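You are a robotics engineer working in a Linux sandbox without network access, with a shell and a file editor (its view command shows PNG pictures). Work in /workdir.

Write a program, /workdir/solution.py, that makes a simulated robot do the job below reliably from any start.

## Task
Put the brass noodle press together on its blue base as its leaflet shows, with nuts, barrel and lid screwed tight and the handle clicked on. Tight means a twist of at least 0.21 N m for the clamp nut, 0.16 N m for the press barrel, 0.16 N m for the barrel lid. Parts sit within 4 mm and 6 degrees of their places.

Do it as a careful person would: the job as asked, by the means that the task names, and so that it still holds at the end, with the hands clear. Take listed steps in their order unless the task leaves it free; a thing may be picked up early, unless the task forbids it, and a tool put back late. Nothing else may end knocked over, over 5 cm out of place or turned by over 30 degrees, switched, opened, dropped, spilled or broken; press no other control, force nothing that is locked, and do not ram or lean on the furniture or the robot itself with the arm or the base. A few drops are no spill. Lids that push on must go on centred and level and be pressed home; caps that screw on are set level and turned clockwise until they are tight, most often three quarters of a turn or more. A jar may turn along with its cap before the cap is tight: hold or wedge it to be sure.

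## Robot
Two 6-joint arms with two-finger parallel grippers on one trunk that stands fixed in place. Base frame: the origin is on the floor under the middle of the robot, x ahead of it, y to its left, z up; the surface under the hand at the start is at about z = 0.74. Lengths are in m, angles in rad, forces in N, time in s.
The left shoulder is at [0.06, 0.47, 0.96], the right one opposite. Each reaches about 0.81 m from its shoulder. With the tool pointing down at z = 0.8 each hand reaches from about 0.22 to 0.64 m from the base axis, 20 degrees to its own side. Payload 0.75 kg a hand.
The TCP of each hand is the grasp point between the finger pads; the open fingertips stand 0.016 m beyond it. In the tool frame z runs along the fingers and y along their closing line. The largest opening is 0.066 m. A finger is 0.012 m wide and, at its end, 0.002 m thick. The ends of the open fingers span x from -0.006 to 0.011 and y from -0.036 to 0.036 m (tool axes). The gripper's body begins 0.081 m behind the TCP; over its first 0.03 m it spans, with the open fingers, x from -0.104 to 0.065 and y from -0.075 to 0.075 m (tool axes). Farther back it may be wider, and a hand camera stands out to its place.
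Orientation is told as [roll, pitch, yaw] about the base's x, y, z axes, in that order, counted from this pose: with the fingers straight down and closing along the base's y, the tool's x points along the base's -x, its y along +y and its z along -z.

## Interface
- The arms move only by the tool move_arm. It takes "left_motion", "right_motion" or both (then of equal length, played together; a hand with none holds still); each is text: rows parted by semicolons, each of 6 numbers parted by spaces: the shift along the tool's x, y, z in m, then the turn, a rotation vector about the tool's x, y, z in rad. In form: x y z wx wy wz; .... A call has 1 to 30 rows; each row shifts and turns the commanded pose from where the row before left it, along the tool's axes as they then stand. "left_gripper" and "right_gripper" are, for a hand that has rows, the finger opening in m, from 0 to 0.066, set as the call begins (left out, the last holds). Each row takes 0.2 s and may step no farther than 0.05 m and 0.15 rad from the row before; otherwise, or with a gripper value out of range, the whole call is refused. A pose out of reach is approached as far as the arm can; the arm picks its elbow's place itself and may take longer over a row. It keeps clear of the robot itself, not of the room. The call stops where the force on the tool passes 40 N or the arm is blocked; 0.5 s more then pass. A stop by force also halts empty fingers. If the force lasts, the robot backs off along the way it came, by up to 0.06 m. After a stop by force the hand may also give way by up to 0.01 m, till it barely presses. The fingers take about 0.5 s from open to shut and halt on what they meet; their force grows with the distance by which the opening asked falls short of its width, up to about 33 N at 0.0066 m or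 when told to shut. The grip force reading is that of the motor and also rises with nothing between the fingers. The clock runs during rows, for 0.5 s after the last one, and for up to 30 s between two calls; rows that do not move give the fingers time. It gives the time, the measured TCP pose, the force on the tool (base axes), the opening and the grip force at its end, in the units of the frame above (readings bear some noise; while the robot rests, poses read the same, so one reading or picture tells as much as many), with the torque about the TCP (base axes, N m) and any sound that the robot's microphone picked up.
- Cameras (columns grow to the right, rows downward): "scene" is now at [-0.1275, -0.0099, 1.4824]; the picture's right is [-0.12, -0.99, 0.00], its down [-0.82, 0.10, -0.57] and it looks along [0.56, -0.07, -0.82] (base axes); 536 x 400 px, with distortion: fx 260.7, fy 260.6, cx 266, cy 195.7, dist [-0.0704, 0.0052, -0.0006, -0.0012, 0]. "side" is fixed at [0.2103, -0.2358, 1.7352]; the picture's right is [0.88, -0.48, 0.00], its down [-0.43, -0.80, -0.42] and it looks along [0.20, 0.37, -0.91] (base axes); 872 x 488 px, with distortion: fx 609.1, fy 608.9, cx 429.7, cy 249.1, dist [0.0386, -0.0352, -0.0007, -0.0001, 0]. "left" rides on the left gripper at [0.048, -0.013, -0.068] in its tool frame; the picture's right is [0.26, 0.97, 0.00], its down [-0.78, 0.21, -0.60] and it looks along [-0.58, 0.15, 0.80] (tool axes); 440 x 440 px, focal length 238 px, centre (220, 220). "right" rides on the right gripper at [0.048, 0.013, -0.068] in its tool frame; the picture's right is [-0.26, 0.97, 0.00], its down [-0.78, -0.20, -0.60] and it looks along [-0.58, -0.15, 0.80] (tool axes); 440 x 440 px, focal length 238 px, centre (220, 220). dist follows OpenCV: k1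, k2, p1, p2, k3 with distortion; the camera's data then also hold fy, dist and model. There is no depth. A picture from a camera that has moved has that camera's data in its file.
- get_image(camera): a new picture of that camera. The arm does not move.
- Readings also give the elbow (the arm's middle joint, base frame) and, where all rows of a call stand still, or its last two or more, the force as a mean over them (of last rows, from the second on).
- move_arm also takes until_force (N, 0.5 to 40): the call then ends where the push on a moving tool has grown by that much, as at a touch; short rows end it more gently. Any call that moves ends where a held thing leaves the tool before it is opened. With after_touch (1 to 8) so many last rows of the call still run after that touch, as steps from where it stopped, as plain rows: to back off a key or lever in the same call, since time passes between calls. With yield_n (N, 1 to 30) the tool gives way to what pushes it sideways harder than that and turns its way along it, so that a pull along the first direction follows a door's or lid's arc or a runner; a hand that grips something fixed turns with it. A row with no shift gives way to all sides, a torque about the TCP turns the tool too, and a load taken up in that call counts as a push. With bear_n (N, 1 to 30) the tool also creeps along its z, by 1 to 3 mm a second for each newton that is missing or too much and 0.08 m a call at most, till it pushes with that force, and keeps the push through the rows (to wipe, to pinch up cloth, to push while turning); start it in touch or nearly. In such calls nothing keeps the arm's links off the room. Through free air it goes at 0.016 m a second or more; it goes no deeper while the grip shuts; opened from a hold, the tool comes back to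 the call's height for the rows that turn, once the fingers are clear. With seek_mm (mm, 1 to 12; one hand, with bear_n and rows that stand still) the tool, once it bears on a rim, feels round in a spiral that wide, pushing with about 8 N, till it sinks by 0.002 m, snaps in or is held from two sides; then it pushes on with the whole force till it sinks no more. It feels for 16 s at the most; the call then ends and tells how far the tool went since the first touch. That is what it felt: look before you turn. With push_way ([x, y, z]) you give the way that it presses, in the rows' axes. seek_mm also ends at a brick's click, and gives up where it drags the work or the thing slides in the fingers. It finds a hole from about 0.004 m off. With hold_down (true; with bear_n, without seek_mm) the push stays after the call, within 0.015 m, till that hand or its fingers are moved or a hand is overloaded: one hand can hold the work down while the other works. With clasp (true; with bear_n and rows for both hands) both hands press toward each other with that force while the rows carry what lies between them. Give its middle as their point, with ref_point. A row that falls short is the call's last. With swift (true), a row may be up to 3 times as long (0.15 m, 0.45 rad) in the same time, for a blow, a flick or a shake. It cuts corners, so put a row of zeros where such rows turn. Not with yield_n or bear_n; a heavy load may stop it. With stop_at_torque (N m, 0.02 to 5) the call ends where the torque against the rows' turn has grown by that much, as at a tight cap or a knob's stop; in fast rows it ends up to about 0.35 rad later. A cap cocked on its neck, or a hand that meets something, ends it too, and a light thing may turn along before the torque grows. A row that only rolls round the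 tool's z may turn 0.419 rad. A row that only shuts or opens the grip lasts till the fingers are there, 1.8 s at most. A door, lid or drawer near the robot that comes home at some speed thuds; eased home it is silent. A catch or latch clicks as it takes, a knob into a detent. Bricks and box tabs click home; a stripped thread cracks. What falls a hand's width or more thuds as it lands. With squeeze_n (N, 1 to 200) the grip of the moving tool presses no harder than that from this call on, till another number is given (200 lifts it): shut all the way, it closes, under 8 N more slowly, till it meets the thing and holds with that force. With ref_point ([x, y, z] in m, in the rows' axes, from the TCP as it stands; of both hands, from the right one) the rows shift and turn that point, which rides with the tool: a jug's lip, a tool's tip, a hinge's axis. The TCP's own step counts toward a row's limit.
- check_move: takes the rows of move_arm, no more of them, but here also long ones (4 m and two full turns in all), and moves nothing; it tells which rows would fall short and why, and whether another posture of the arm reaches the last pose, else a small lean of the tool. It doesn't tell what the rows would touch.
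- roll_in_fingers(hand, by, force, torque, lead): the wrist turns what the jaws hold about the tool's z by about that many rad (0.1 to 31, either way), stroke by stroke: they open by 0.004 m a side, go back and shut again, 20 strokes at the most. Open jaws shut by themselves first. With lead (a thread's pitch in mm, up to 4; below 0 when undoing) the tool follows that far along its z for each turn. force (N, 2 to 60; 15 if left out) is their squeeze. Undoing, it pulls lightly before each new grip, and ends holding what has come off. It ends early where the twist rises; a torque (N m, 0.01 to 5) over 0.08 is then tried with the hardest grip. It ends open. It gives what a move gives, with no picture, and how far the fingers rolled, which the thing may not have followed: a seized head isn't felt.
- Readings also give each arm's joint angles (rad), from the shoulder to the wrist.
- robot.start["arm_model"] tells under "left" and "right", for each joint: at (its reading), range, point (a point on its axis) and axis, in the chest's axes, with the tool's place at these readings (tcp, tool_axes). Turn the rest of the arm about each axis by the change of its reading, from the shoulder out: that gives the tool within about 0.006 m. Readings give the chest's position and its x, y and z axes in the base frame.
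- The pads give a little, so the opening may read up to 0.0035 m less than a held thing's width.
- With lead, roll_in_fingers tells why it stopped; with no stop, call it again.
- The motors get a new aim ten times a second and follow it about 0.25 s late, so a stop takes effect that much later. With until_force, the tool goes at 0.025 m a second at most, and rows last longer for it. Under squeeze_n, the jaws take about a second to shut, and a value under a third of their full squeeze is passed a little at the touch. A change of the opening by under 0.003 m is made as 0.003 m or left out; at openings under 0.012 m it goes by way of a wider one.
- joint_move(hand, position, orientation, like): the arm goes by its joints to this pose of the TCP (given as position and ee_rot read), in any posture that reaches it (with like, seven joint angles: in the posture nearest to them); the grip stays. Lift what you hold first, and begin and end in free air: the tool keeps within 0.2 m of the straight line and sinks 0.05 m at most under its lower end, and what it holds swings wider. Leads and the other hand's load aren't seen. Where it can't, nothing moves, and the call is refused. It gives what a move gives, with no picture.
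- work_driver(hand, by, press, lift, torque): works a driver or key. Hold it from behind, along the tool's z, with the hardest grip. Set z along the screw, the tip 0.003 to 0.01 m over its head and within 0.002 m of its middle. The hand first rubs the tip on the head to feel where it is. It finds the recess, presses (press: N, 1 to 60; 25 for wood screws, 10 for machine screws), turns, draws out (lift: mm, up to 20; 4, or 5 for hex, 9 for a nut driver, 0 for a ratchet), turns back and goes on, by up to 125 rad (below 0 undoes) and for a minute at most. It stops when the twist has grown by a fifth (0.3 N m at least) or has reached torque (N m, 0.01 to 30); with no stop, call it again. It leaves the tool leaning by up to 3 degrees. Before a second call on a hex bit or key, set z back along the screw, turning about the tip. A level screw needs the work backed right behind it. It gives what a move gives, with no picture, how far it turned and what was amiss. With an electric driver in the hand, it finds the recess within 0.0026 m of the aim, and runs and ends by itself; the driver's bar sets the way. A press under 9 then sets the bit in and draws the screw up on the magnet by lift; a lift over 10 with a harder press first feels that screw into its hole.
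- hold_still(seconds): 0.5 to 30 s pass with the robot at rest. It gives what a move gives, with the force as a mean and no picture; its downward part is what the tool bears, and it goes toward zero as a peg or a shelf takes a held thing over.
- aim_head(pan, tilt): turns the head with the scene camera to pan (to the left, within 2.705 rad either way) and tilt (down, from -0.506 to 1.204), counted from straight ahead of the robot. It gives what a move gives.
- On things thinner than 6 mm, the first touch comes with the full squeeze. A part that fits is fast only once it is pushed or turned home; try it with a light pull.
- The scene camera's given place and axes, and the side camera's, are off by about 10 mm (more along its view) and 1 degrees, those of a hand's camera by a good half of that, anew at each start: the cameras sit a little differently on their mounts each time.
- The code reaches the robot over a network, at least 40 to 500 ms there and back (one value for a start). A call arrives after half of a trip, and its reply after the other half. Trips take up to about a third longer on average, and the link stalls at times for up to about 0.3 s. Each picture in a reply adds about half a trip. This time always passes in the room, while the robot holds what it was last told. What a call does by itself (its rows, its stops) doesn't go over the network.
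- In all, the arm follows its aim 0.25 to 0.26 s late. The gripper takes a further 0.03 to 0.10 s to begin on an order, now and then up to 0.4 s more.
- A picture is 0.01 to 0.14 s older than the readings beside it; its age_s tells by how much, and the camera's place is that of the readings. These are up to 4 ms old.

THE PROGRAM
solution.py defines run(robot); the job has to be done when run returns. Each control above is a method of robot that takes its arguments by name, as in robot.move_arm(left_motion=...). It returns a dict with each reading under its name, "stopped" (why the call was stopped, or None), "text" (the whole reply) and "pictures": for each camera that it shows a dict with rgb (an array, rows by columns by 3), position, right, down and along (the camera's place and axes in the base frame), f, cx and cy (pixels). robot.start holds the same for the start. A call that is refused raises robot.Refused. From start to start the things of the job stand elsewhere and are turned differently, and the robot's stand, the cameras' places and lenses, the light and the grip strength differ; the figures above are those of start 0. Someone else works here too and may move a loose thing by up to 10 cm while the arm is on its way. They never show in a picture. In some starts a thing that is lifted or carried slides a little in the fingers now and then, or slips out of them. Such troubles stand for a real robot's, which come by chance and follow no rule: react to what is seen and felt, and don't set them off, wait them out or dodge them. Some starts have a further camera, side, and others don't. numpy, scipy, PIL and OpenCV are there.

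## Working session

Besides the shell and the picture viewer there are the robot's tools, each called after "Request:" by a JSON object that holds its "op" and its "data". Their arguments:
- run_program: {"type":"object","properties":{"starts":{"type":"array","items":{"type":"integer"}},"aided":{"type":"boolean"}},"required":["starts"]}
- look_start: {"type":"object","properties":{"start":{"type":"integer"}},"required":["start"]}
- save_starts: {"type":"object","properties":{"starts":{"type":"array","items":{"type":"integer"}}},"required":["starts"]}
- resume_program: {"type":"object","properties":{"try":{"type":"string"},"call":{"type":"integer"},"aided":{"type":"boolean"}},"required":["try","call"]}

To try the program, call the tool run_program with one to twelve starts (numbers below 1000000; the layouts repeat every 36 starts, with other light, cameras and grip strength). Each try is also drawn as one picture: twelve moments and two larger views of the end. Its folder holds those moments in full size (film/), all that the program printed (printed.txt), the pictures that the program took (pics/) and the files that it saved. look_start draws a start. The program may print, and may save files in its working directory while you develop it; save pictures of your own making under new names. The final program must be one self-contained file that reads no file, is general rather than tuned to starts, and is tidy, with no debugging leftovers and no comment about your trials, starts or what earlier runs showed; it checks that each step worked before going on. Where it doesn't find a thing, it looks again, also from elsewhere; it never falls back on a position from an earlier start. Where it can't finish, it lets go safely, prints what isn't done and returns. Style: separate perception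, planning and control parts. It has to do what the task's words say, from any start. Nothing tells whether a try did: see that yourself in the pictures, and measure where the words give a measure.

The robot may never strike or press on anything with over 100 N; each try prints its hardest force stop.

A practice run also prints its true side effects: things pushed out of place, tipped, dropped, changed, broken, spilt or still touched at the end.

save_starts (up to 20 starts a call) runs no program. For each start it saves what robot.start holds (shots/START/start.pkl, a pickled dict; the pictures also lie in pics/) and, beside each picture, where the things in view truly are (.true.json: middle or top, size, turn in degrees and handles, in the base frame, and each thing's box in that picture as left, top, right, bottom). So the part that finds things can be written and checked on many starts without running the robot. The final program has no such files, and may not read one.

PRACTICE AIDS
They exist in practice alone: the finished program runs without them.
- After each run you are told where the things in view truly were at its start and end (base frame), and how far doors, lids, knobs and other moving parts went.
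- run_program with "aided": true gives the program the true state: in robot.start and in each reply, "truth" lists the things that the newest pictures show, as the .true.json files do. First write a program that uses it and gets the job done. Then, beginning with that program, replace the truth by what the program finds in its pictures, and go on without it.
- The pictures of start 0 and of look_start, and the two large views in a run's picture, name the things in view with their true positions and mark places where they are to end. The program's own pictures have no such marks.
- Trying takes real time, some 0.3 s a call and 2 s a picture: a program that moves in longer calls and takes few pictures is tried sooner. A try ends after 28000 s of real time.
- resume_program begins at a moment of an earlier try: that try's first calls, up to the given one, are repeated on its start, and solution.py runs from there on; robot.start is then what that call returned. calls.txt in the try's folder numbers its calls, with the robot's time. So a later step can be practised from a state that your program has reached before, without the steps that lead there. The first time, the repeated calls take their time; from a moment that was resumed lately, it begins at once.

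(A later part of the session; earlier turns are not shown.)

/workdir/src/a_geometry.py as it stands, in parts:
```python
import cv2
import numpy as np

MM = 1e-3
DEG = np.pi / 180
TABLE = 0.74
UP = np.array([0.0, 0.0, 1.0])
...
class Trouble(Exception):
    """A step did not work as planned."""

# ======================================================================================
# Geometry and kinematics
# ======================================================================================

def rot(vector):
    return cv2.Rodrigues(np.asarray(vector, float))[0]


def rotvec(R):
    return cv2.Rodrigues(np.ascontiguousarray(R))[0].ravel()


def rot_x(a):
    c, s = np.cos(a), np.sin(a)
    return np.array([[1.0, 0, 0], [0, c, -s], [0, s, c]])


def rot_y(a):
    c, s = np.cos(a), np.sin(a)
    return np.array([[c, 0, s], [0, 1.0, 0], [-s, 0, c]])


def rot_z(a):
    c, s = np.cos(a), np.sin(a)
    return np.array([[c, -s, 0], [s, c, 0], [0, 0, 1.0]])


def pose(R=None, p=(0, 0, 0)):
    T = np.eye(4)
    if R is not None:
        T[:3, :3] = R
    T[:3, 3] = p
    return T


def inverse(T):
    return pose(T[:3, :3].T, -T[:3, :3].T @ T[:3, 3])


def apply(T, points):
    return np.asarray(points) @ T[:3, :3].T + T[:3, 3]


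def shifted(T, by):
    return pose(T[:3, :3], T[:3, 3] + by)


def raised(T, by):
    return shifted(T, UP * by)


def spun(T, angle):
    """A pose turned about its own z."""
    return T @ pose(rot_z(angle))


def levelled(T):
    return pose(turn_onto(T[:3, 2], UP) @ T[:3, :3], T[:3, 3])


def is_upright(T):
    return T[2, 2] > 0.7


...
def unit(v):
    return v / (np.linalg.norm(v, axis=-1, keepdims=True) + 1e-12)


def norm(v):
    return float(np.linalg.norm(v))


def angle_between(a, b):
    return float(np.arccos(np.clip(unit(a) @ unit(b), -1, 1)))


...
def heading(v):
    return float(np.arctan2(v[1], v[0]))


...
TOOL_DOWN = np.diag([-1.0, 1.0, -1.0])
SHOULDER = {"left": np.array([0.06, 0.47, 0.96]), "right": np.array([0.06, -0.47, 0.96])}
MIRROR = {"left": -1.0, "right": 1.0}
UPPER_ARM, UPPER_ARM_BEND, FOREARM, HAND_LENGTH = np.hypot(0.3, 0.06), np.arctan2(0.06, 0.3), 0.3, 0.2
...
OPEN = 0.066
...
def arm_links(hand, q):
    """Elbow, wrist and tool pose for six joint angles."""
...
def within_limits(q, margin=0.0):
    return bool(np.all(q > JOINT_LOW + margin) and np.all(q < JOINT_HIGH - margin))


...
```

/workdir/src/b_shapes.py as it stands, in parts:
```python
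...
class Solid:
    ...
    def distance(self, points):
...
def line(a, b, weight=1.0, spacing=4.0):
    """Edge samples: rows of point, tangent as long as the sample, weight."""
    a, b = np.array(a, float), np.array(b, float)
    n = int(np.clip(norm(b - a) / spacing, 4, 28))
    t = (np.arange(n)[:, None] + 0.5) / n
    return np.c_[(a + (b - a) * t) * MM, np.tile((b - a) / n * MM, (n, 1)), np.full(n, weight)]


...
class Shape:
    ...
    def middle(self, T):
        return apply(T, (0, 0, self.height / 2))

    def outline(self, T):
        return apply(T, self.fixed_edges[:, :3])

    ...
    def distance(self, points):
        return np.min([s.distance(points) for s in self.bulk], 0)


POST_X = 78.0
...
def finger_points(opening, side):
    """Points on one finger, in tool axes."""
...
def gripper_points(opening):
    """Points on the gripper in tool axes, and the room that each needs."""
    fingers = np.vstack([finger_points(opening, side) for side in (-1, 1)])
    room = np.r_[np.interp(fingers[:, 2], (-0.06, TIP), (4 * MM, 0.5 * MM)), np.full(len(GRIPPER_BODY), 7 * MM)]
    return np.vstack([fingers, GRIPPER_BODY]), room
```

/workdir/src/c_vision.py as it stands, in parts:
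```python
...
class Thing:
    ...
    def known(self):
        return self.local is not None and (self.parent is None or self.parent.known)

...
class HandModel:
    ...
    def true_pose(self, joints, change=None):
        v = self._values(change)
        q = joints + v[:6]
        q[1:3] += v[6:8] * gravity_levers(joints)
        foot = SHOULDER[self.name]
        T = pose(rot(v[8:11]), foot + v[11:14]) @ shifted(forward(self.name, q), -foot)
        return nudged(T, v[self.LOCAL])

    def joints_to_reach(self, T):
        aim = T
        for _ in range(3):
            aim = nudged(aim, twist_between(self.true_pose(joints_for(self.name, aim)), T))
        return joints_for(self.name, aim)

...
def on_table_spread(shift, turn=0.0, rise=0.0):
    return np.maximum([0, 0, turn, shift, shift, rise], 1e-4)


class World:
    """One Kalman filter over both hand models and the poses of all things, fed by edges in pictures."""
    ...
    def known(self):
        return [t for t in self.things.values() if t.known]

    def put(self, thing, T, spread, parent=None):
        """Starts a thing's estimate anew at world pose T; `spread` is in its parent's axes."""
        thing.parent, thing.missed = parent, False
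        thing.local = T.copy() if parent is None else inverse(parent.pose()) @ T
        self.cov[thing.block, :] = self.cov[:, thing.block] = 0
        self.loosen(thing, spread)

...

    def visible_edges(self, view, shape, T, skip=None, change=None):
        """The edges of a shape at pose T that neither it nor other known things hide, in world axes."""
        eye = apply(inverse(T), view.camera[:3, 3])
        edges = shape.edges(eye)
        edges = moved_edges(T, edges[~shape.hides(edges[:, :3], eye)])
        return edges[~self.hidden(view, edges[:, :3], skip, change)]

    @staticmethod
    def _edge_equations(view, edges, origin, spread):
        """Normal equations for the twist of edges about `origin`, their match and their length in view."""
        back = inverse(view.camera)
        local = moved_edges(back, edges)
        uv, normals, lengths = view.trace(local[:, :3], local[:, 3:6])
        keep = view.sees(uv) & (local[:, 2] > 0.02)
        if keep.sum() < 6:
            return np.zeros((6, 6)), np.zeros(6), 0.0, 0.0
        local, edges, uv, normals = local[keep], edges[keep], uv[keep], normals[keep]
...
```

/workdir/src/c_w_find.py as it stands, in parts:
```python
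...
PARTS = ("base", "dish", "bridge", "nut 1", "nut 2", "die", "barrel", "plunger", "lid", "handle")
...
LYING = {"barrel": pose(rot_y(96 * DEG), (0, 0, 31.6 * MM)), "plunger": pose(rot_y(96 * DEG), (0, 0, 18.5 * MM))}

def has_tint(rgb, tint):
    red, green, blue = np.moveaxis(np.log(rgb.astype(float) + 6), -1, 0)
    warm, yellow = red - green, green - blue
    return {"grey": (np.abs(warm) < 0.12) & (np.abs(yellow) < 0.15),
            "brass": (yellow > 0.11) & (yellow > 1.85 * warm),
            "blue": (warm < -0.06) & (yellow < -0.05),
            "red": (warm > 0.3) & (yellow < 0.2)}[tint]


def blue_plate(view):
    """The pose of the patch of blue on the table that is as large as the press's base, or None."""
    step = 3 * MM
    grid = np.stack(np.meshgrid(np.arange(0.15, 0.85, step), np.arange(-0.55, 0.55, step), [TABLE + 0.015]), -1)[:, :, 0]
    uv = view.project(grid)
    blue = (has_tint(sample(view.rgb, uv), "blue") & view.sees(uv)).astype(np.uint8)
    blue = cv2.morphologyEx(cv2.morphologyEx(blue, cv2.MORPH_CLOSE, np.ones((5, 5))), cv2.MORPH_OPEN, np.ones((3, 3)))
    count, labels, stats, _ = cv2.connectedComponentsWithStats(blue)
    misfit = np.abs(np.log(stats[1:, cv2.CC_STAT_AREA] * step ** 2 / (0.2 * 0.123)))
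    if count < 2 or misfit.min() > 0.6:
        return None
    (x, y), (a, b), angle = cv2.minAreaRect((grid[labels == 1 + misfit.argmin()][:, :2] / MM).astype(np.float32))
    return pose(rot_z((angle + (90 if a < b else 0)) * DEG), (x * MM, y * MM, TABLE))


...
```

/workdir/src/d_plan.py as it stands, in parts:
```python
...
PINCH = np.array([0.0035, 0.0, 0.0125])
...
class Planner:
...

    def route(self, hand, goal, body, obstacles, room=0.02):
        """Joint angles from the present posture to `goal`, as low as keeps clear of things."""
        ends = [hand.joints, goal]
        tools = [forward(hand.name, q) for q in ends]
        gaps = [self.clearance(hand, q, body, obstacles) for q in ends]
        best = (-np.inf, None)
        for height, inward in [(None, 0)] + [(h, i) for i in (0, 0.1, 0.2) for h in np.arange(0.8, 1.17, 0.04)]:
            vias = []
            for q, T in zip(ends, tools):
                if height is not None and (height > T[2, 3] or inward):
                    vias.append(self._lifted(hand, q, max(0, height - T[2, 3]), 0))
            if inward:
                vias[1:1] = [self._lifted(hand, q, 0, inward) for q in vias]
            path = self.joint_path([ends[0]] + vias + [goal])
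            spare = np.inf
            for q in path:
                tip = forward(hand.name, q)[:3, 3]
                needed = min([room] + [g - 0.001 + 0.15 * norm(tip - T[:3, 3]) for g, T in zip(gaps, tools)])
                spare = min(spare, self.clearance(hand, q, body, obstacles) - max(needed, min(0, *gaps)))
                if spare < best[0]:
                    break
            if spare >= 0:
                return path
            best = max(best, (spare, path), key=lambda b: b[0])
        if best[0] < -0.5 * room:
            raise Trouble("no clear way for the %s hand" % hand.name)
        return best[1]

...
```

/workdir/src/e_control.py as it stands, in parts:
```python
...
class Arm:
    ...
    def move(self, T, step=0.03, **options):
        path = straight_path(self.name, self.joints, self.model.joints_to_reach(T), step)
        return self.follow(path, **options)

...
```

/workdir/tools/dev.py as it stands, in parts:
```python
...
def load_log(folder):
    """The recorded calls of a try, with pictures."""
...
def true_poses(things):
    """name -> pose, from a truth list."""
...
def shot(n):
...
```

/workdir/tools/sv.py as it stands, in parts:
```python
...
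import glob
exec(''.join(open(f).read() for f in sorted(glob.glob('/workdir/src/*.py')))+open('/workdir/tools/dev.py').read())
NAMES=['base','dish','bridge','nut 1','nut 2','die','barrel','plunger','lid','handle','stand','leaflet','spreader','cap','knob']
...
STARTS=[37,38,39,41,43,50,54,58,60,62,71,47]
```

```bash
cd /workdir && python3 - <<'EOF'
s=open('/workdir/src/c_w_find.py').read()
a=s.index('def has_tint'); b=s.index('def blue_plate')
s=s[:a]+'''def has_tint(rgb, tint):
    """Which colours are of a tint; glare passes for either metal."""
    red, green, blue = np.moveaxis(np.log(rgb.astype(float) + 6), -1, 0)
    warm, yellow, glare = red - green, green - blue, rgb[..., 1] > 243
    return {"grey": (np.abs(warm) < 0.12) & (np.abs(yellow) < 0.15),
            "brass": (yellow > 0.11) & (yellow > 1.85 * warm) | glare,
            "blue": (warm < -0.06) & (yellow < -0.05),
            "red": (warm > 0.3) & (yellow < 0.2)}[tint]


'''.replace('glare passes for either metal','glare passes for brass too')+s[b:]
open('/workdir/src/c_w_find.py','w').write(s)
old=open('/workdir/src/d_plan.py').read()
route=old[old.index('    @staticmethod\n    def joint_path'):]
new='''

# ======================================================================================
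# Planning: grasps, strokes and paths that are in reach and clear of things
# ======================================================================================

WRIST_REACH = 0.603
SPIN_STEP = 10 * DEG
TILTS = np.arange(-45, 48, 7.5) * DEG
APPROACH = 0.035
EASY = 5.0


class Seat:
    """Where a part belongs on the base, by the heights of its underside in mm.

    It comes to rest at `rests` and is screwed or pressed from there to `home`. On its way down it
    passes `gates`: each a height and the part whose middle it has to meet there.
    """

    def __init__(self, home, rests, gates, x=0.0, pitch=0.0):
        self.home, self.rests, self.x, self.pitch = home * MM, rests * MM, x * MM, pitch * MM
        self.gates = [(height * MM, guide) for height, guide in gates]


SEATS = {
    "dish": Seat(17, 17, [(21, "base")]),
    "bridge": Seat(85, 85, [(109, "base")]),
    "nut 1": Seat(95, 104, [(109, "base")], x=-POST_X, pitch=1.25),
    "nut 2": Seat(95, 104, [(109, "base")], x=POST_X, pitch=1.25),
    "die": Seat(95, 95, [(101.7, "bridge")]),
    "barrel": Seat(97, 101, [(111, "bridge")], pitch=2),
    "plunger": Seat(111, 111, [(192, "barrel")]),
    "lid": Seat(180, 184, [(237.5, "plunger"), (222, "plunger"), (192, "barrel")], pitch=2),
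    "handle": Seat(225, 230.5, [(237.5, "plunger")]),
}


class Grasp:
    """A tool pose in a thing's own frame; `tilt` leans the fingers about their closing line."""

    def __init__(self, width, opening, height, tilt, yaw=0.0, aside=0.0, floor=0.0, cost=0.0):
        R = rot_z(yaw) @ rot_y(-tilt) @ TOOL_DOWN
        tip_depth = -((finger_points(0, 1) - PINCH) @ R[2]).min()
        point = rot_z(yaw) @ (0, aside * MM, max(height * MM, floor * MM + tip_depth + 1.8 * MM))
        self.tool = pose(R, point - R @ PINCH)
        self.width, self.opening, self.cost = width * MM, opening * MM, cost
        self.body = gripper_points(self.opening)

    def as_held(self, thing):
        """This grasp as it has turned out for a thing in the hand."""
        actual = copy.copy(self)
        actual.tool = inverse(thing.local)
        return actual


@functools.cache
def grasps_for(kind, lying):
    if lying:
        width, opening, heights = {"barrel": (44.4, 62, (48, 60, 72)), "plunger": (10.8, 30, (50, 70))}[kind]
        return [Grasp(width, opening, h, t, cost=(h - heights[0]) / 40)
                for h in heights for t in np.r_[-99:-40:9, 45:100:9] * DEG]
    if kind == "dish":
        return [Grasp(2, 22, 14, t, aside=50.7 * s) for t in TILTS for s in (-1, 1)]
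    if kind == "bridge":
        return ([Grasp(58, 66, 5, t) for t in TILTS]
                + [Grasp(50.6, 64, 13, t, yaw * DEG, floor=8.5, cost=1.5)
                   for t in TILTS[3:-2] for yaw in (-50, -25, 25, 50)])
    if kind == "handle":
        return [Grasp(28, 46, 17, t, yaw * DEG, cost=abs(yaw) / 50) for t in TILTS for yaw in (0, -25, 25)]
    width, opening, height = {"nut": (29.5, 44, 8.5), "die": (40.8, 55, 12), "barrel": (44.4, 62, 76),
                              "plunger": (10.8, 34, 106), "lid": (55.6, 66, 10)}[kind]
    return [Grasp(width, opening, height, t) for t in TILTS]


def alike_poses(shape, T):
    """The poses in which a thing looks as it does at T, clockwise."""
    if not is_upright(T):
        level = np.arctan2(-T[2, 1], -T[2, 0])
        return [spun(T, level), spun(T, level + np.pi)]
    return [spun(T, -a) for a in np.arange(0, 2 * np.pi - 1e-6, shape.period or SPIN_STEP)]


class Stance:
    """A tool pose with its joints, how awkward it is, and how far it can turn a thing clockwise."""

    def __init__(self, tool=None, joints=None, cost=np.inf):
        self.tool, self.joints, self.cost, self.stroke = tool, joints, cost, 0.0


class Place:
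    """A pose of a thing that is approached from `rise` above, with the best stance for each way to hold it."""

    def __init__(self, planner, thing, T, rise=APPROACH, turning=False):
        self.planner, self.shape, self.T, self.rise, self.turning = planner, thing.shape, T, rise, turning
        self.obstacles = planner.obstacles(thing) + [(thing.shape, inverse(T))]
        self.stance = functools.cache(self._best_stance)

    def _best_stance(self, hand, grasp):
        ring = [self.planner.stance(hand, T @ grasp.tool, grasp.body, self.obstacles, self.rise)
                for T in alike_poses(self.shape, self.T)]
        if self.turning:
            for first, stance in enumerate(ring):
                for a, b in itertools.pairwise(ring[first:] + ring[:first]):
                    if max(a.cost, b.cost) == np.inf or np.abs(a.joints - b.joints).max() > 0.6:
                        break
                    stance.stroke += SPIN_STEP
            for stance in ring:
                stance.cost = stance.cost / 2 + (150 * DEG / (stance.stroke + 25 * DEG)) ** 2
        return min(ring, key=lambda s: s.cost)


class Move:
    """One hand takes a thing at `start` with a grasp, and brings it to `goal`."""

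    def __init__(self, cost, hand=None, grasp=None, start=None, goal=None):
        self.cost, self.hand, self.grasp, self.start, self.goal = cost, hand, grasp, start, goal


class Planner:
    def __init__(self, world):
        self.world = world
        self.table = None

    def note_table(self):
        """The table is known to reach at least as far as the things that stand on it."""
        points = np.vstack([t.shape.outline(t.pose()) for t in self.world.known()])
        self.table = cv2.convexHull(np.float32(points[points[:, 2] < TABLE + 0.035, :2]))

    def obstacles(self, skip=None):
        return [(t.shape, inverse(t.pose())) for t in self.world.known() if t is not skip]

    @staticmethod
    def gap(points, room, obstacles):
        least = np.inf
        for shape, back in obstacles:
            local = apply(back, points)
            near = (np.hypot(local[:, 0], local[:, 1]) < shape.radius + 0.06) & (local[:, 2] < shape.height + 0.06)
            if near.any():
                least = min(least, (shape.distance(local[near]) - room[near]).min())
        return least

    def clearance(self, hand, joints, body, obstacles):
        """The least gap between the room and the forearm with a `body` of points in tool axes."""
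        elbow, wrist, _ = arm_links(hand.name, joints)
        points = np.vstack([apply(hand.true_pose(joints), body[0]), np.linspace(wrist, elbow, 8)])
        room = np.r_[body[1], np.full(8, 0.035)]
        return min((points[:, 2] - TABLE - room).min(), self.gap(points, room, obstacles))

    @staticmethod
    def strain(hand, joints):
        """How near a posture is to the ends of the arm's reach and of its joints."""
        slack = WRIST_REACH - norm(arm_links(hand.name, joints)[1] - SHOULDER[hand.name])
        if slack < 0.005 or not within_limits(joints, 0.07):
            return np.inf
        return (max(0, 0.03 - slack) / 0.018) ** 2 + (max(0, 0.65 - joints[4]) / 0.25) ** 2 + 0.1 * joints[3] ** 2

    def stance(self, hand, tool, body, obstacles, rise):
        """Rates a tool pose that is approached from `rise` above."""
        if norm(tool[:3, 3] - HAND_LENGTH * tool[:3, 2] - SHOULDER[hand.name]) > WRIST_REACH + 0.015:
            return Stance()
        low = hand.joints_to_reach(tool, rounds=1)
        if self.strain(hand, low) == np.inf:
            return Stance()
        high = hand.joints_to_reach(raised(tool, rise), rounds=1)
        cost = max(self.strain(hand, low), self.strain(hand, high))
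        if cost == np.inf or np.abs(high - low).max() > 0.6 + 6 * rise:
            return Stance()
        gap = min(self.clearance(hand, q, body, obstacles) for q in (low, high))
        if gap <= 0:
            return Stance()
        tilt = angle_between(tool[:3, 2], -UP)
        return Stance(tool, low, cost + (tilt / (32 * DEG)) ** 2 + 0.5 * max(0, 1 - gap / 0.004) ** 2 + 0.02 * low[5] ** 2)

    def viewpoint(self, hand, point, turn):
        """Joint angles from which a hand's camera looks down at a point of the table, or None."""
        outward = (point - SHOULDER[hand.name]) * (1, 1, 0)
        R = rot_z(heading(outward) + MIRROR[hand.name] * turn) @ TOOL_DOWN
        body, obstacles = gripper_points(OPEN), self.obstacles()
        for height, back in itertools.product((0.22, 0.27, 0.32), (0, 0.04, 0.08)):
            place = point + 0.02 * R[:, 0] - unit(outward) * (back + max(0, norm(outward) - 0.51))
            joints = hand.joints_to_reach(pose(R, np.r_[place[:2], TABLE + height]))
            if self.strain(hand, joints) < EASY and self.clearance(hand, joints, body, obstacles) > 0.025:
                return joints
        return None

    def seat_pose(self, name, height):
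        return self.world["base"].pose() @ pose(p=(SEATS[name].x, 0, height))

    def seat_place(self, part):
        seat = SEATS[part.name]
        return Place(self, part, self.seat_pose(part.name, seat.rests), seat.gates[0][0] - seat.rests + 0.008, seat.pitch > 0)

    def transfer(self, thing, start, goal, bound=np.inf):
        """The cheapest move of a thing between two places, if it costs less than `bound`."""
        best = Move(bound)
        for hand in self.world.hands.values():
            for grasp in grasps_for(thing.kind, not (is_upright(start.T) and is_upright(goal.T))):
                cost = grasp.cost + start.stance(hand, grasp).cost
                if cost < best.cost:
                    cost += goal.stance(hand, grasp).cost
                    if cost < best.cost:
                        best = Move(cost, hand, grasp, start, goal)
        return best if best.hand else Move(np.inf)

    def room_at(self, thing, T):
        """The room round a thing that is put on the table at T; none if it may stand over the table's edge."""
        points = thing.shape.outline(T)[::3]
        if any(cv2.pointPolygonTest(self.table, (float(x), float(y)), False) < 0 for x, y, _ in points):
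            return 0.0
        return min(self.gap(points, np.zeros(len(points)), self.obstacles(thing)), 0.05)

    def free_spots(self, thing, near, rests, count=30):
        """Poses on the table, spread apart, where a thing can rest as in one of `rests`; near and roomy ones first."""
        low, high = self.table.min(0)[0], self.table.max(0)[0]
        rated, spots = [], []
        for x, y in itertools.product(np.arange(low[0], high[0], 0.015), np.arange(low[1], high[1], 0.015)):
            for rest in rests:
                T = shifted(rest, np.r_[np.array([x, y]) - thing.shape.middle(rest)[:2], TABLE])
                room = self.room_at(thing, T)
                if room > 0.012:
                    rated.append((norm(T[:2, 3] - near[:2]) - 5 * room, T))
        for _, T in sorted(rated, key=lambda r: r[0]):
            if all(norm((T - other)[:3, 3]) > 0.035 or norm((T - other)[:3, :3]) > 0.1 for other in spots):
                spots.append(T)
                if len(spots) == count:
                    break
        return spots

    def next_move(self, part, stop_cost):
        """The first move on the cheapest way to a part's seat, with up to two stops on the table."""
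        here, seat = Place(self, part, part.pose()), self.seat_place(part)
        lying = not is_upright(here.T)
        best = Move(np.inf) if lying else self.transfer(part, here, seat)
        total, enough = best.cost, EASY + (stop_cost + EASY) * lying
        if total < enough + stop_cost:
            return best
        rests = [pose(levelled(T)[:3, :3]) for T in (seat.T, here.T)[:2 if part.shape.period else 1]]
        midway = np.array([0.5 * here.T[0, 3] + 0.15, 0.4 * (here.T[1, 3] + seat.T[1, 3])])
        for T in self.free_spots(part, midway, rests):
            standing = Place(self, part, T)
            rest = stop_cost + self.transfer(part, standing, seat, total - stop_cost).cost
            if rest < total:
                first = self.transfer(part, here, standing, total - rest)
                ways = [(first.cost + rest, first)]
                for laid in self._laid_towards_shoulders(part, T) if lying else []:
                    first = self.transfer(part, here, laid, total - rest - stop_cost)
                    if first.hand:
                        second = self.transfer(part, laid, standing, total - rest - stop_cost - first.cost)
                        ways.append((first.cost + stop_cost + second.cost + rest, first))
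                total, best = min(ways + [(total, best)], key=lambda way: way[0])
            if total < enough + stop_cost:
                break
        if not best.hand:
            raise Trouble("no hand can bring the %s to its seat" % part.name)
        return best

    def _laid_towards_shoulders(self, part, spot):
        for shoulder in SHOULDER.values():
            T = pose(rot_z(heading(shoulder - spot[:3, 3]))) @ LYING[part.kind]
            T = shifted(T, spot[:3, 3] - part.shape.middle(T) * (1, 1, 0))
            if self.room_at(part, T) > 0.012:
                yield Place(self, part, T)

    def way_down(self, thing, hand, grasp):
        """A free place on the table where a hand can leave the thing that it holds."""
        T = thing.pose()
        rest = pose(levelled(T)[:3, :3]) if is_upright(T) else pose(rot_z(heading(T[:3, 2]))) @ LYING[thing.kind]
        places = [Place(self, thing, spot) for spot in self.free_spots(thing, T[:3, 3], [rest], 12)]
        return min(places, key=lambda p: p.stance(hand, grasp).cost + 5 * norm((p.T - T)[:2, 3]), default=None)

    def hold_in_place(self, part, T, turning):
        """The best way to take hold of a part that sits on the press."""
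        place = Place(self, part, T, 0.015, turning)
        moves = [Move(grasp.cost + place.stance(hand, grasp).cost, hand, grasp, place)
                 for hand in self.world.hands.values() for grasp in grasps_for(part.kind, False)]
        best = min(moves, key=lambda move: move.cost)
        if best.cost == np.inf:
            raise Trouble("no hand can get at the %s" % part.name)
        return best

'''
route=route.replace('''def route(self, hand, goal, body, obstacles, room=0.02):
        """Joint angles from the present posture to `goal`, as low as keeps clear of things."""''','''def route(self, hand, goal, body, obstacles, lowest, room=0.02):
        """Joint angles from the present posture to `goal`, as low as keeps clear of things, but over `lowest`."""''')
route=route.replace('''[(None, 0)] + [(h, i) for i in (0, 0.1, 0.2) for h in np.arange(0.8, 1.17, 0.04)]:''','''((h, i) for i in (0, 0.1, 0.2) for h in np.arange(lowest, TABLE + 0.43, 0.035)):''')
route=route.replace('if height is not None and (height > T[2, 3] or inward):','if height > T[2, 3] or inward:').replace('_lifted','lifted')
open('/workdir/src/d_plan.py','w').write(new+route)
s=open('/workdir/src/c_vision.py').read()
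s=s.replace('''def joints_to_reach(self, T):
        aim = T
        for _ in range(3):''','''def joints_to_reach(self, T, rounds=3):
        aim = T
        for _ in range(rounds):''')
open('/workdir/src/c_vision.py','w').write(s)
s=open('/workdir/src/a_geometry.py').read()
s=s.replace('import cv2\n','import copy\nimport functools\nimport itertools\n\nimport cv2\n')
open('/workdir/src/a_geometry.py','w').write(s)
EOF
cat > tools/p2.py <<'EOF'
import glob,sys,time
exec(''.join(open(f).read() for f in sorted(glob.glob('/workdir/src/[a-d]*.py')))+open('/workdir/tools/dev.py').read())
for n in map(int,sys.argv[1:]):
    start,P=shot(n); t0=time.time()
    if 'leaflet' not in P: P['leaflet']=pose(rot_z(-np.pi/2),(max([P['base'][0,3]+.2]+[P[k][0,3]+.15 for k in PARTS if abs(P[k][1,3]-P['base'][1,3]-.04)<.23]),P['base'][1,3]+.04,TABLE))
    W=World(start,list(P)); pl=Planner(W); out=[]
    for k,T in P.items(): W.put(W[k],T,on_table_spread(.001))
    pl.note_table()
    for name,seat in SEATS.items():
        if name not in P: out.append(name+' ?'); continue
        t=W[name]; s=name[:3]+' '
        try:
            for k in range(5):
                m=pl.next_move(t,2.5+2*k); st=m.start.stance(m.hand,m.grasp); g=m.goal.stance(m.hand,m.grasp)
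                s+='%s%.0f'%(m.hand.name[0],m.cost)+('' if is_upright(m.goal.T) else 'L')
                W.put(t,m.goal.T,on_table_spread(.001))
                if m.goal.T[2,3]>TABLE+.01 and is_upright(m.goal.T): break
                s+='>'
            s+=' t%.0f'%(angle_between(g.tool[:3,2],-UP)/DEG)
            if seat.pitch: h=pl.hold_in_place(t,t.pose(),True); s+=' s%.0f/%.0f'%(g.stroke/DEG,h.start.stance(h.hand,h.grasp).stroke/DEG)
        except Trouble as e: s+='FAIL'
        W.put(t,pl.seat_pose(name,seat.home),on_table_spread(.001)); out.append(s)
    print(n,'%.0fs'%(time.time()-t0),' | '.join(out),flush=True)
EOF
timeout 560 python3 tools/p2.py $(seq 0 17) > v/o1 2>&1 & timeout 560 python3 tools/p2.py $(seq 18 35) > v/o2 2>&1; wait; cat v/o1 v/o2
```

```text
0 23s dis l0 t0 | bri l1 t15 | nut l0 t0 s330/330 | nut l4 t30 s80/100 | die r4 t38 | bar FAIL | plu l2 t30 | lid r0>l3 t30 s110/120 | han r7 t45
1 33s dis l0 t0 | bri l0 t0 | nut r0>l0 t0 s320/320 | nut l2 t23 s110/130 | die l2 t30 | bar r0L>r5>l1 t23 s160/330 | plu r4 t45 | lid FAIL | han l1 t15
2 16s dis l0 t0 | bri l1 t8 | nut l0 t0 s320/320 | nut l3 t30 s100/100 | die r0>l2 t30 | bar r2L>l5>l2 t15 s110/130 | plu r0>l1 t23 | lid l2 t23 s100/140 | han r0>l2 t23
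3 25s dis l2 t30 | bri l4 t38 | nut r2 t15 s110/130 | nut r0 t0 s330/330 | die FAIL | bar r5>r0 t0 s320/320 | plu r1 t15 | lid r1 t15 s140/320 | han r1 t8
4 11s dis l0 t0 | bri l0 t8 | nut l1 t23 s260/330 | nut r0 t0 s320/320 | die r0 t8 | bar r0L>r5>r2 t23 s120/130 | plu r2 t23 | lid r3 t30 s100/130 | han r2 t23
5 12s dis l0 t15 | bri l3 t23 | nut l2 t23 s120/120 | nut r5 t38 s80/90 | die r5 t45 | bar r5>l4 t38 s90/90 | plu r1>l3 t38 | lid r0>l5 t38 s70/90 | han r0>l4 t38
6 13s dis l0 t0 | bri l0 t8 | nut l0 t0 s320/320 | nut r2 t23 s110/120 | die r2 t30 | bar r0L>r5>l3 t30 s160/150 | plu r4 t45 | lid r6 t45 s60/130 | han l1 t15
7 24s dis l0>r1 t23 | bri l0>r4 t30 | nut r3 t23 s90/100 | nut r1>l5 t38 s70/90 | die r2 t30 | bar r5 t45 s80/80 | plu r4 t45 | lid r6 t45 s60/80 | han r5 t45
8 20s dis l2 t23 | bri l3 t38 | nut r4 t30 s80/120 | nut r0 t8 s260/320 | die r1 t15 | bar FAIL | plu r2 t30 | lid r3 t30 s100/110 | han r3 t30
9 14s dis l0 t0 | bri l1 t15 | nut l0 t0 s320/320 | nut r0>l3 t30 s100/100 | die r2 t30 | bar l0L>l6>l2 t23 s120/120 | plu l2 t30 | lid r6 t45 s70/130 | han r4 t38
10 24s dis l2 t30 | bri l4 t38 | nut r3 t23 s100/120 | nut l3 t23 s90/120 | die r2 t23 | bar FAIL | plu r4 t38 | lid r5 t45 s80/90 | han r5 t45
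11 19s dis l0 t0 | bri l0 t8 | nut l0 t0 s320/320 | nut r2 t23 s110/330 | die r3 t30 | bar r1L>l5>l0 t0 s320/320 | plu l3 t38 | lid r0>l1 t23 s200/320 | han l0 t0
12 18s dis l3 t38 | bri r1 t23 | nut r2 t15 s100/120 | nut r0 t0 s330/330 | die r0 t8 | bar r0L>r5>r0 t0 s320/320 | plu r0 t15 | lid r1 t0 s320/320 | han r0 t8
13 21s dis l0 t0 | bri l1 t8 | nut l0 t0 s330/330 | nut l0 t0 s320/320 | die l0 t0 | bar r5>l0 t0 s320/320 | plu l1 t23 | lid r0>l1 t15 s220/320 | han l3 t38
14 39s dis l0 t0 | bri l0 t8 | nut r0>l1 t8 s320/320 | nut l3 t30 s90/110 | die l0 t8 | bar FAIL | plu l1 t23 | lid r0>l2 t30 s120/130 | han l3 t38
15 38s dis l0 t0 | bri l1 t15 | nut l4 t30 s80/120 | nut l0 t0 s320/320 | die l0 t8 | bar r1L>l6>l2 t23 s120/120 | plu l2 t23 | lid r7 t45 s60/110 | han r5 t45
16 16s dis l0 t0 | bri l1 t15 | nut l0 t0 s320/320 | nut r0 t8 s320/330 | die r0 t8 | bar r5>r1 t15 s130/140 | plu r1 t23 | lid r2 t23 s110/140 | han r1 t23
17 18s dis l0 t0 | bri l0 t0 | nut l0 t0 s330/330 | nut r1 t15 s130/320 | die r0 t0 | bar r0L>r5>r0 t0 s320/320 | plu l1 t23 | lid r1 t0 s320/320 | han r0 t8
18 33s dis FAIL | bri FAIL | nut r5 t38 s70/140 | nut r9 t45 s40/40 | die r2 t23 | bar r2L>r7>r4 t38 s90/90 | plu r3 t38 | lid r5 t45 s80/90 | han r3 t38
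19 14s dis l1 t23 | bri l4 t30 | nut l2 t23 s120/120 | nut r1 t15 s140/140 | die r1 t23 | bar r0L>r5>r3 t30 s90/100 | plu r3 t38 | lid r4 t38 s90/100 | han r3 t30
20 8s dis l0 t0 | bri l0 t8 | nut l2 t23 s110/330 | nut l0 t0 s320/320 | die r1 t15 | bar r3 t30 s90/140 | plu r2 t30 | lid r4 t38 s90/140 | han l1 t15
21 11s dis l0 t0 | bri l1 t8 | nut l0 t0 s320/320 | nut r2 t23 s100/320 | die l2 t30 | bar r5>l1 t15 s330/330 | plu l1 t15 | lid r7 t45 s50/330 | han l0 t0
22 13s dis l0 t0 | bri l1 t15 | nut l0 t8 s330/330 | nut r3 t30 s90/100 | die l1 t15 | bar r5>l2 t23 s110/130 | plu r0>l2 t30 | lid r0>l3 t30 s110/120 | han r6 t45
23 16s dis l0 t0 | bri l0 t0 | nut r3 t30 s100/320 | nut l2 t15 s120/330 | die l0 t8 | bar r0L>r5>r1 t15 s140/330 | plu r1 t23 | lid r2 t23 s110/330 | han r1 t15
24 11s dis l1>r2 t30 | bri r1 t23 | nut r4 t30 s80/100 | nut l0>r1 t15 s200/320 | die r1 t15 | bar r10>r2 t23 s100/120 | plu r2 t30 | lid r3 t30 s90/110 | han r2 t23
25 13s dis l0 t0 | bri l0 t8 | nut l0 t0 s330/330 | nut r2 t15 s120/320 | die l0 t0 | bar r0L>r5>l2 t30 s260/330 | plu l0 t0 | lid l1 t15 s290/330 | han l2 t23
26 9s dis l0 t0 | bri l2 t23 | nut l0 t0 s320/320 | nut r4 t30 s80/90 | die r4 t45 | bar r8>l3 t30 s100/120 | plu l2 t30 | lid r1>l4 t38 s100/120 | han l2 t30
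27 10s dis l0 t0 | bri l1 t8 | nut r2 t30 s170/330 | nut l5 t38 s80/320 | die r0 t0 | bar r5>l2 t23 s110/330 | plu r0 t8 | lid r0 t0 s330/330 | han r0 t8
28 17s dis l0 t0 | bri l1 t8 | nut l0 t0 s320/320 | nut r0 t0 s330/330 | die r1 t15 | bar r0L>r5>l1 t15 s250/330 | plu l0 t8 | lid r3 t30 s100/330 | han r1 t23
29 11s dis l0 t0 | bri l0 t0 | nut l0 t0 s320/320 | nut l1 t23 s180/320 | die l1 t15 | bar r7>l1 t23 s250/330 | plu l1 t15 | lid l2 t30 s200/330 | han l0 t0
30 18s dis l0 t0 | bri l0 t0 | nut l0 t0 s330/330 | nut r0 t0 s320/320 | die r1 t15 | bar r0L>r5>l0 t0 s320/320 | plu r2 t30 | lid r3 t30 s90/320 | han r2 t30
31 11s dis l0 t0 | bri l0 t0 | nut l0 t0 s330/330 | nut l2 t15 s110/320 | die l0 t0 | bar r5>r2 t23 s120/320 | plu r2 t23 | lid r3 t23 s90/320 | han r1 t23
32 11s dis l1 t23 | bri l3 t38 | nut r2 t23 s100/120 | nut r0 t8 s320/320 | die r0 t8 | bar r9>r1 t15 s120/140 | plu r1 t23 | lid r2 t23 s110/130 | han r2 t15
33 15s dis l0 t8 | bri r1 t15 | nut l1 t8 s160/330 | nut r0 t0 s320/320 | die r0 t8 | bar r0L>r5>r2 t23 s110/130 | plu r2 t30 | lid r3 t30 s110/120 | han r2 t23
34 14s dis l0 t0 | bri l1 t8 | nut r0 t0 s330/330 | nut r2 t15 s120/130 | die r0 t0 | bar r0L>r5>r0 t0 s320/320 | plu r1 t15 | lid r1 t15 s120/320 | han r1 t15
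35 52s dis l2 t30 | bri l5 t45 | nut r1>l3 t23 s90/110 | nut l0>r5 t38 s70/80 | die r4 t45 | bar FAIL | plu l5 t45 | lid r0>l7 t45 s60/70 | han r0>l5 t45
```

```bash
cd /workdir && cat > v/leaf.py <<'EOF'
exec(open('/workdir/tools/sv.py').read())
import pickle
L={}
for n in STARTS:
    start,calls=load_log('/workdir/runs/015_start%d'%n)
    for name,kw,rep in calls:
        P=true_poses(rep.get('truth') or [])
        for k in ('leaflet','stand','spreader','cap'):
            if k in P: L.setdefault(n%36,{})[k]=P[k]
pickle.dump(L,open('v/leaf.pkl','wb'))
EOF
python3 v/leaf.py; python3 - <<'EOF'
s=open('/workdir/tools/p2.py').read()
s=s.replace("    if 'leaflet' not in P","    P={**_pickle.load(open('/workdir/v/leaf.pkl','rb')).get(n,{}),**P}\n    if 'leaflet' not in P",1)
s=s.replace("except Trouble as e: s+='FAIL'","""except Trouble as e:
            s+='FAIL'; here=Place(pl,t,t.pose()); se=pl.seat_place(t)
            f=lambda p,ly:[(h.name[0],round(angle_between(p.stance(h,g).tool[:3,2],-UP)/DEG),round(p.stance(h,g).cost,1)) for h in W.hands.values() for g in grasps_for(t.kind,ly) if p.stance(h,g).cost<np.inf]
            print('   ',n,name,'at',t.place,'axis',t.pose()[:3,2],'leaf',P['leaflet'][:2,3],'here',f(here,not is_upright(here.T))[:8],'seat',f(se,False)[:8],'spots',len(pl.free_spots(t,t.place,[np.eye(4)])))""")
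open('/workdir/tools/p2.py','w').write(s)
EOF
timeout 560 python3 tools/p2.py 0 1 3 8 10 > v/o1 2>&1 & timeout 560 python3 tools/p2.py 14 18 35 > v/o2 2>&1; wait; cat v/o1 v/o2 | sed 's/np.float64//g'
```

```text
    0 barrel at [ 0.58   -0.1569  0.772 ] axis [ 0.9891  0.104  -0.1045] leaf [0.764 0.115] here [] seat [('l', 45, (4.3)), ('l', 38, (4.0)), ('l', 30, (3.6)), ('l', 23, (4.6)), ('l', 15, (7.6)), ('l', 15, (2.2)), ('l', 23, (1.6)), ('l', 30, (1.5))] spots 30
0 34s dis l0 t0 | bri l1 t15 | nut l0 t0 s330/330 | nut l4 t30 s80/100 | die r4 t38 | bar FAIL | plu l2 t30 | lid r0>l3 t30 s110/120 | han r7 t45
    1 lid at [0.575 0.097 0.74 ] axis [0. 0. 1.] leaf [0.746 0.159] here [] seat [('l', 45, (4.2)), ('l', 38, (3.9)), ('l', 30, (3.6)), ('l', 23, (3.4)), ('l', 15, (4.2)), ('l', 8, (5.7)), ('l', 8, (3.3)), ('l', 15, (1.4))] spots 30
1 46s dis l0 t0 | bri l0 t0 | nut r0>l0 t0 s320/320 | nut l2 t23 s110/130 | die l2 t30 | bar r0L>r5>l1 t23 s160/330 | plu r4 t45 | lid FAIL | han l1 t15
    3 die at [ 0.58  -0.096  0.74 ] axis [0. 0. 1.] leaf [0.767 0.011] here [] seat [('l', 45, (2.3)), ('l', 38, (1.7)), ('l', 30, (2.1)), ('l', 30, (2.3)), ('l', 38, (1.5)), ('l', 45, (2.2)), ('r', 45, (2.2)), ('r', 38, (1.6))] spots 30
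3 36s dis l2 t30 | bri l4 t38 | nut r2 t15 s110/130 | nut r0 t0 s330/330 | die FAIL | bar r5>r0 t0 s320/320 | plu r1 t15 | lid r1 t15 s140/320 | han r1 t8
    8 barrel at [0.6156 0.0818 0.772 ] axis [ 0.2406 -0.965  -0.1045] leaf [ 0.799 -0.014] here [] seat [('l', 45, (8.5)), ('l', 38, (11.9)), ('l', 30, (37.5)), ('l', 38, (5.1)), ('l', 45, (3.7)), ('r', 45, (4.5)), ('r', 38, (4.0)), ('r', 30, (4.5))] spots 30
8 27s dis l2 t23 | bri l3 t38 | nut r4 t30 s80/120 | nut r0 t8 s260/320 | die r1 t15 | bar FAIL | plu r2 t30 | lid r3 t30 s100/110 | han r3 t30
    10 barrel at [ 0.6078 -0.3014  0.772 ] axis [ 0.3401  0.9345 -0.1045] leaf [0.753 0.036] here [] seat [('l', 45, (9.1)), ('l', 38, (19.3)), ('l', 38, (6.6)), ('l', 45, (4.2)), ('r', 45, (6.6)), ('r', 38, (8.2)), ('r', 30, (11.6)), ('r', 30, (4.4))] spots 30
10 30s dis l2 t30 | bri l4 t38 | nut r3 t23 s100/120 | nut l3 t23 s90/120 | die r2 t23 | bar FAIL | plu r4 t38 | lid r5 t45 s80/90 | han r5 t45
    14 barrel at [ 0.5861 -0.1282  0.772 ] axis [-0.6123  0.7837 -0.1045] leaf [0.737 0.165] here [] seat [('l', 45, (4.3)), ('l', 38, (3.5)), ('l', 30, (3.6)), ('l', 23, (3.4)), ('l', 15, (4.2)), ('l', 8, (5.6)), ('l', 8, (2.7)), ('l', 15, (1.4))] spots 30
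14 42s dis l0 t0 | bri l0 t8 | nut r0>l1 t8 s320/320 | nut l3 t30 s90/110 | die l0 t8 | bar FAIL | plu l1 t23 | lid r0>l2 t30 s120/130 | han l3 t38
    18 dish at [0.627 0.149 0.74 ] axis [0. 0. 1.] leaf [0.859 0.043] here [('l', 30, (1.2)), ('l', 30, (1.2)), ('l', 23, (0.6)), ('l', 23, (0.6)), ('l', 15, (0.3)), ('l', 15, (0.3)), ('l', 15, (0.4)), ('l', 15, (0.4))] seat [('r', 15, (0.8)), ('r', 23, (0.5)), ('r', 30, (1.3))] spots 15
    18 bridge at [0.424 0.123 0.74 ] axis [0. 0. 1.] leaf [0.859 0.043] here [('l', 38, (2.4)), ('l', 30, (1.9)), ('l', 23, (0.7)), ('l', 15, (0.5)), ('l', 8, (0.3)), ('l', 0, (0.2)), ('l', 8, (0.3)), ('l', 15, (0.5))] seat [('r', 45, (2.2)), ('r', 38, (1.5)), ('r', 30, (1.0)), ('r', 23, (1.6)), ('r', 23, (2.3)), ('r', 30, (0.9)), ('r', 38, (1.4)), ('r', 45, (2.1))] spots 12
18 54s dis FAIL | bri FAIL | nut r5 t38 s70/140 | nut r9 t45 s40/40 | die r2 t23 | bar r2L>r7>r4 t38 s90/90 | plu r3 t38 | lid r5 t45 s80/90 | han r3 t38
    35 barrel at [ 0.6474 -0.3437  0.772 ] axis [-0.1556  0.9823 -0.1045] leaf [ 0.799 -0.013] here [] seat [('l', 45, (8.5)), ('l', 38, (11.9)), ('l', 38, (5.2)), ('l', 45, (3.3)), ('r', 45, (37.5)), ('r', 45, (9.2))] spots 30
35 57s dis l2 t30 | bri l5 t45 | nut r1>l3 t23 s90/110 | nut l0>r5 t38 s70/80 | die r4 t45 | bar FAIL | plu l5 t45 | lid r0>l7 t45 s60/70 | han r0>l5 t45
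```

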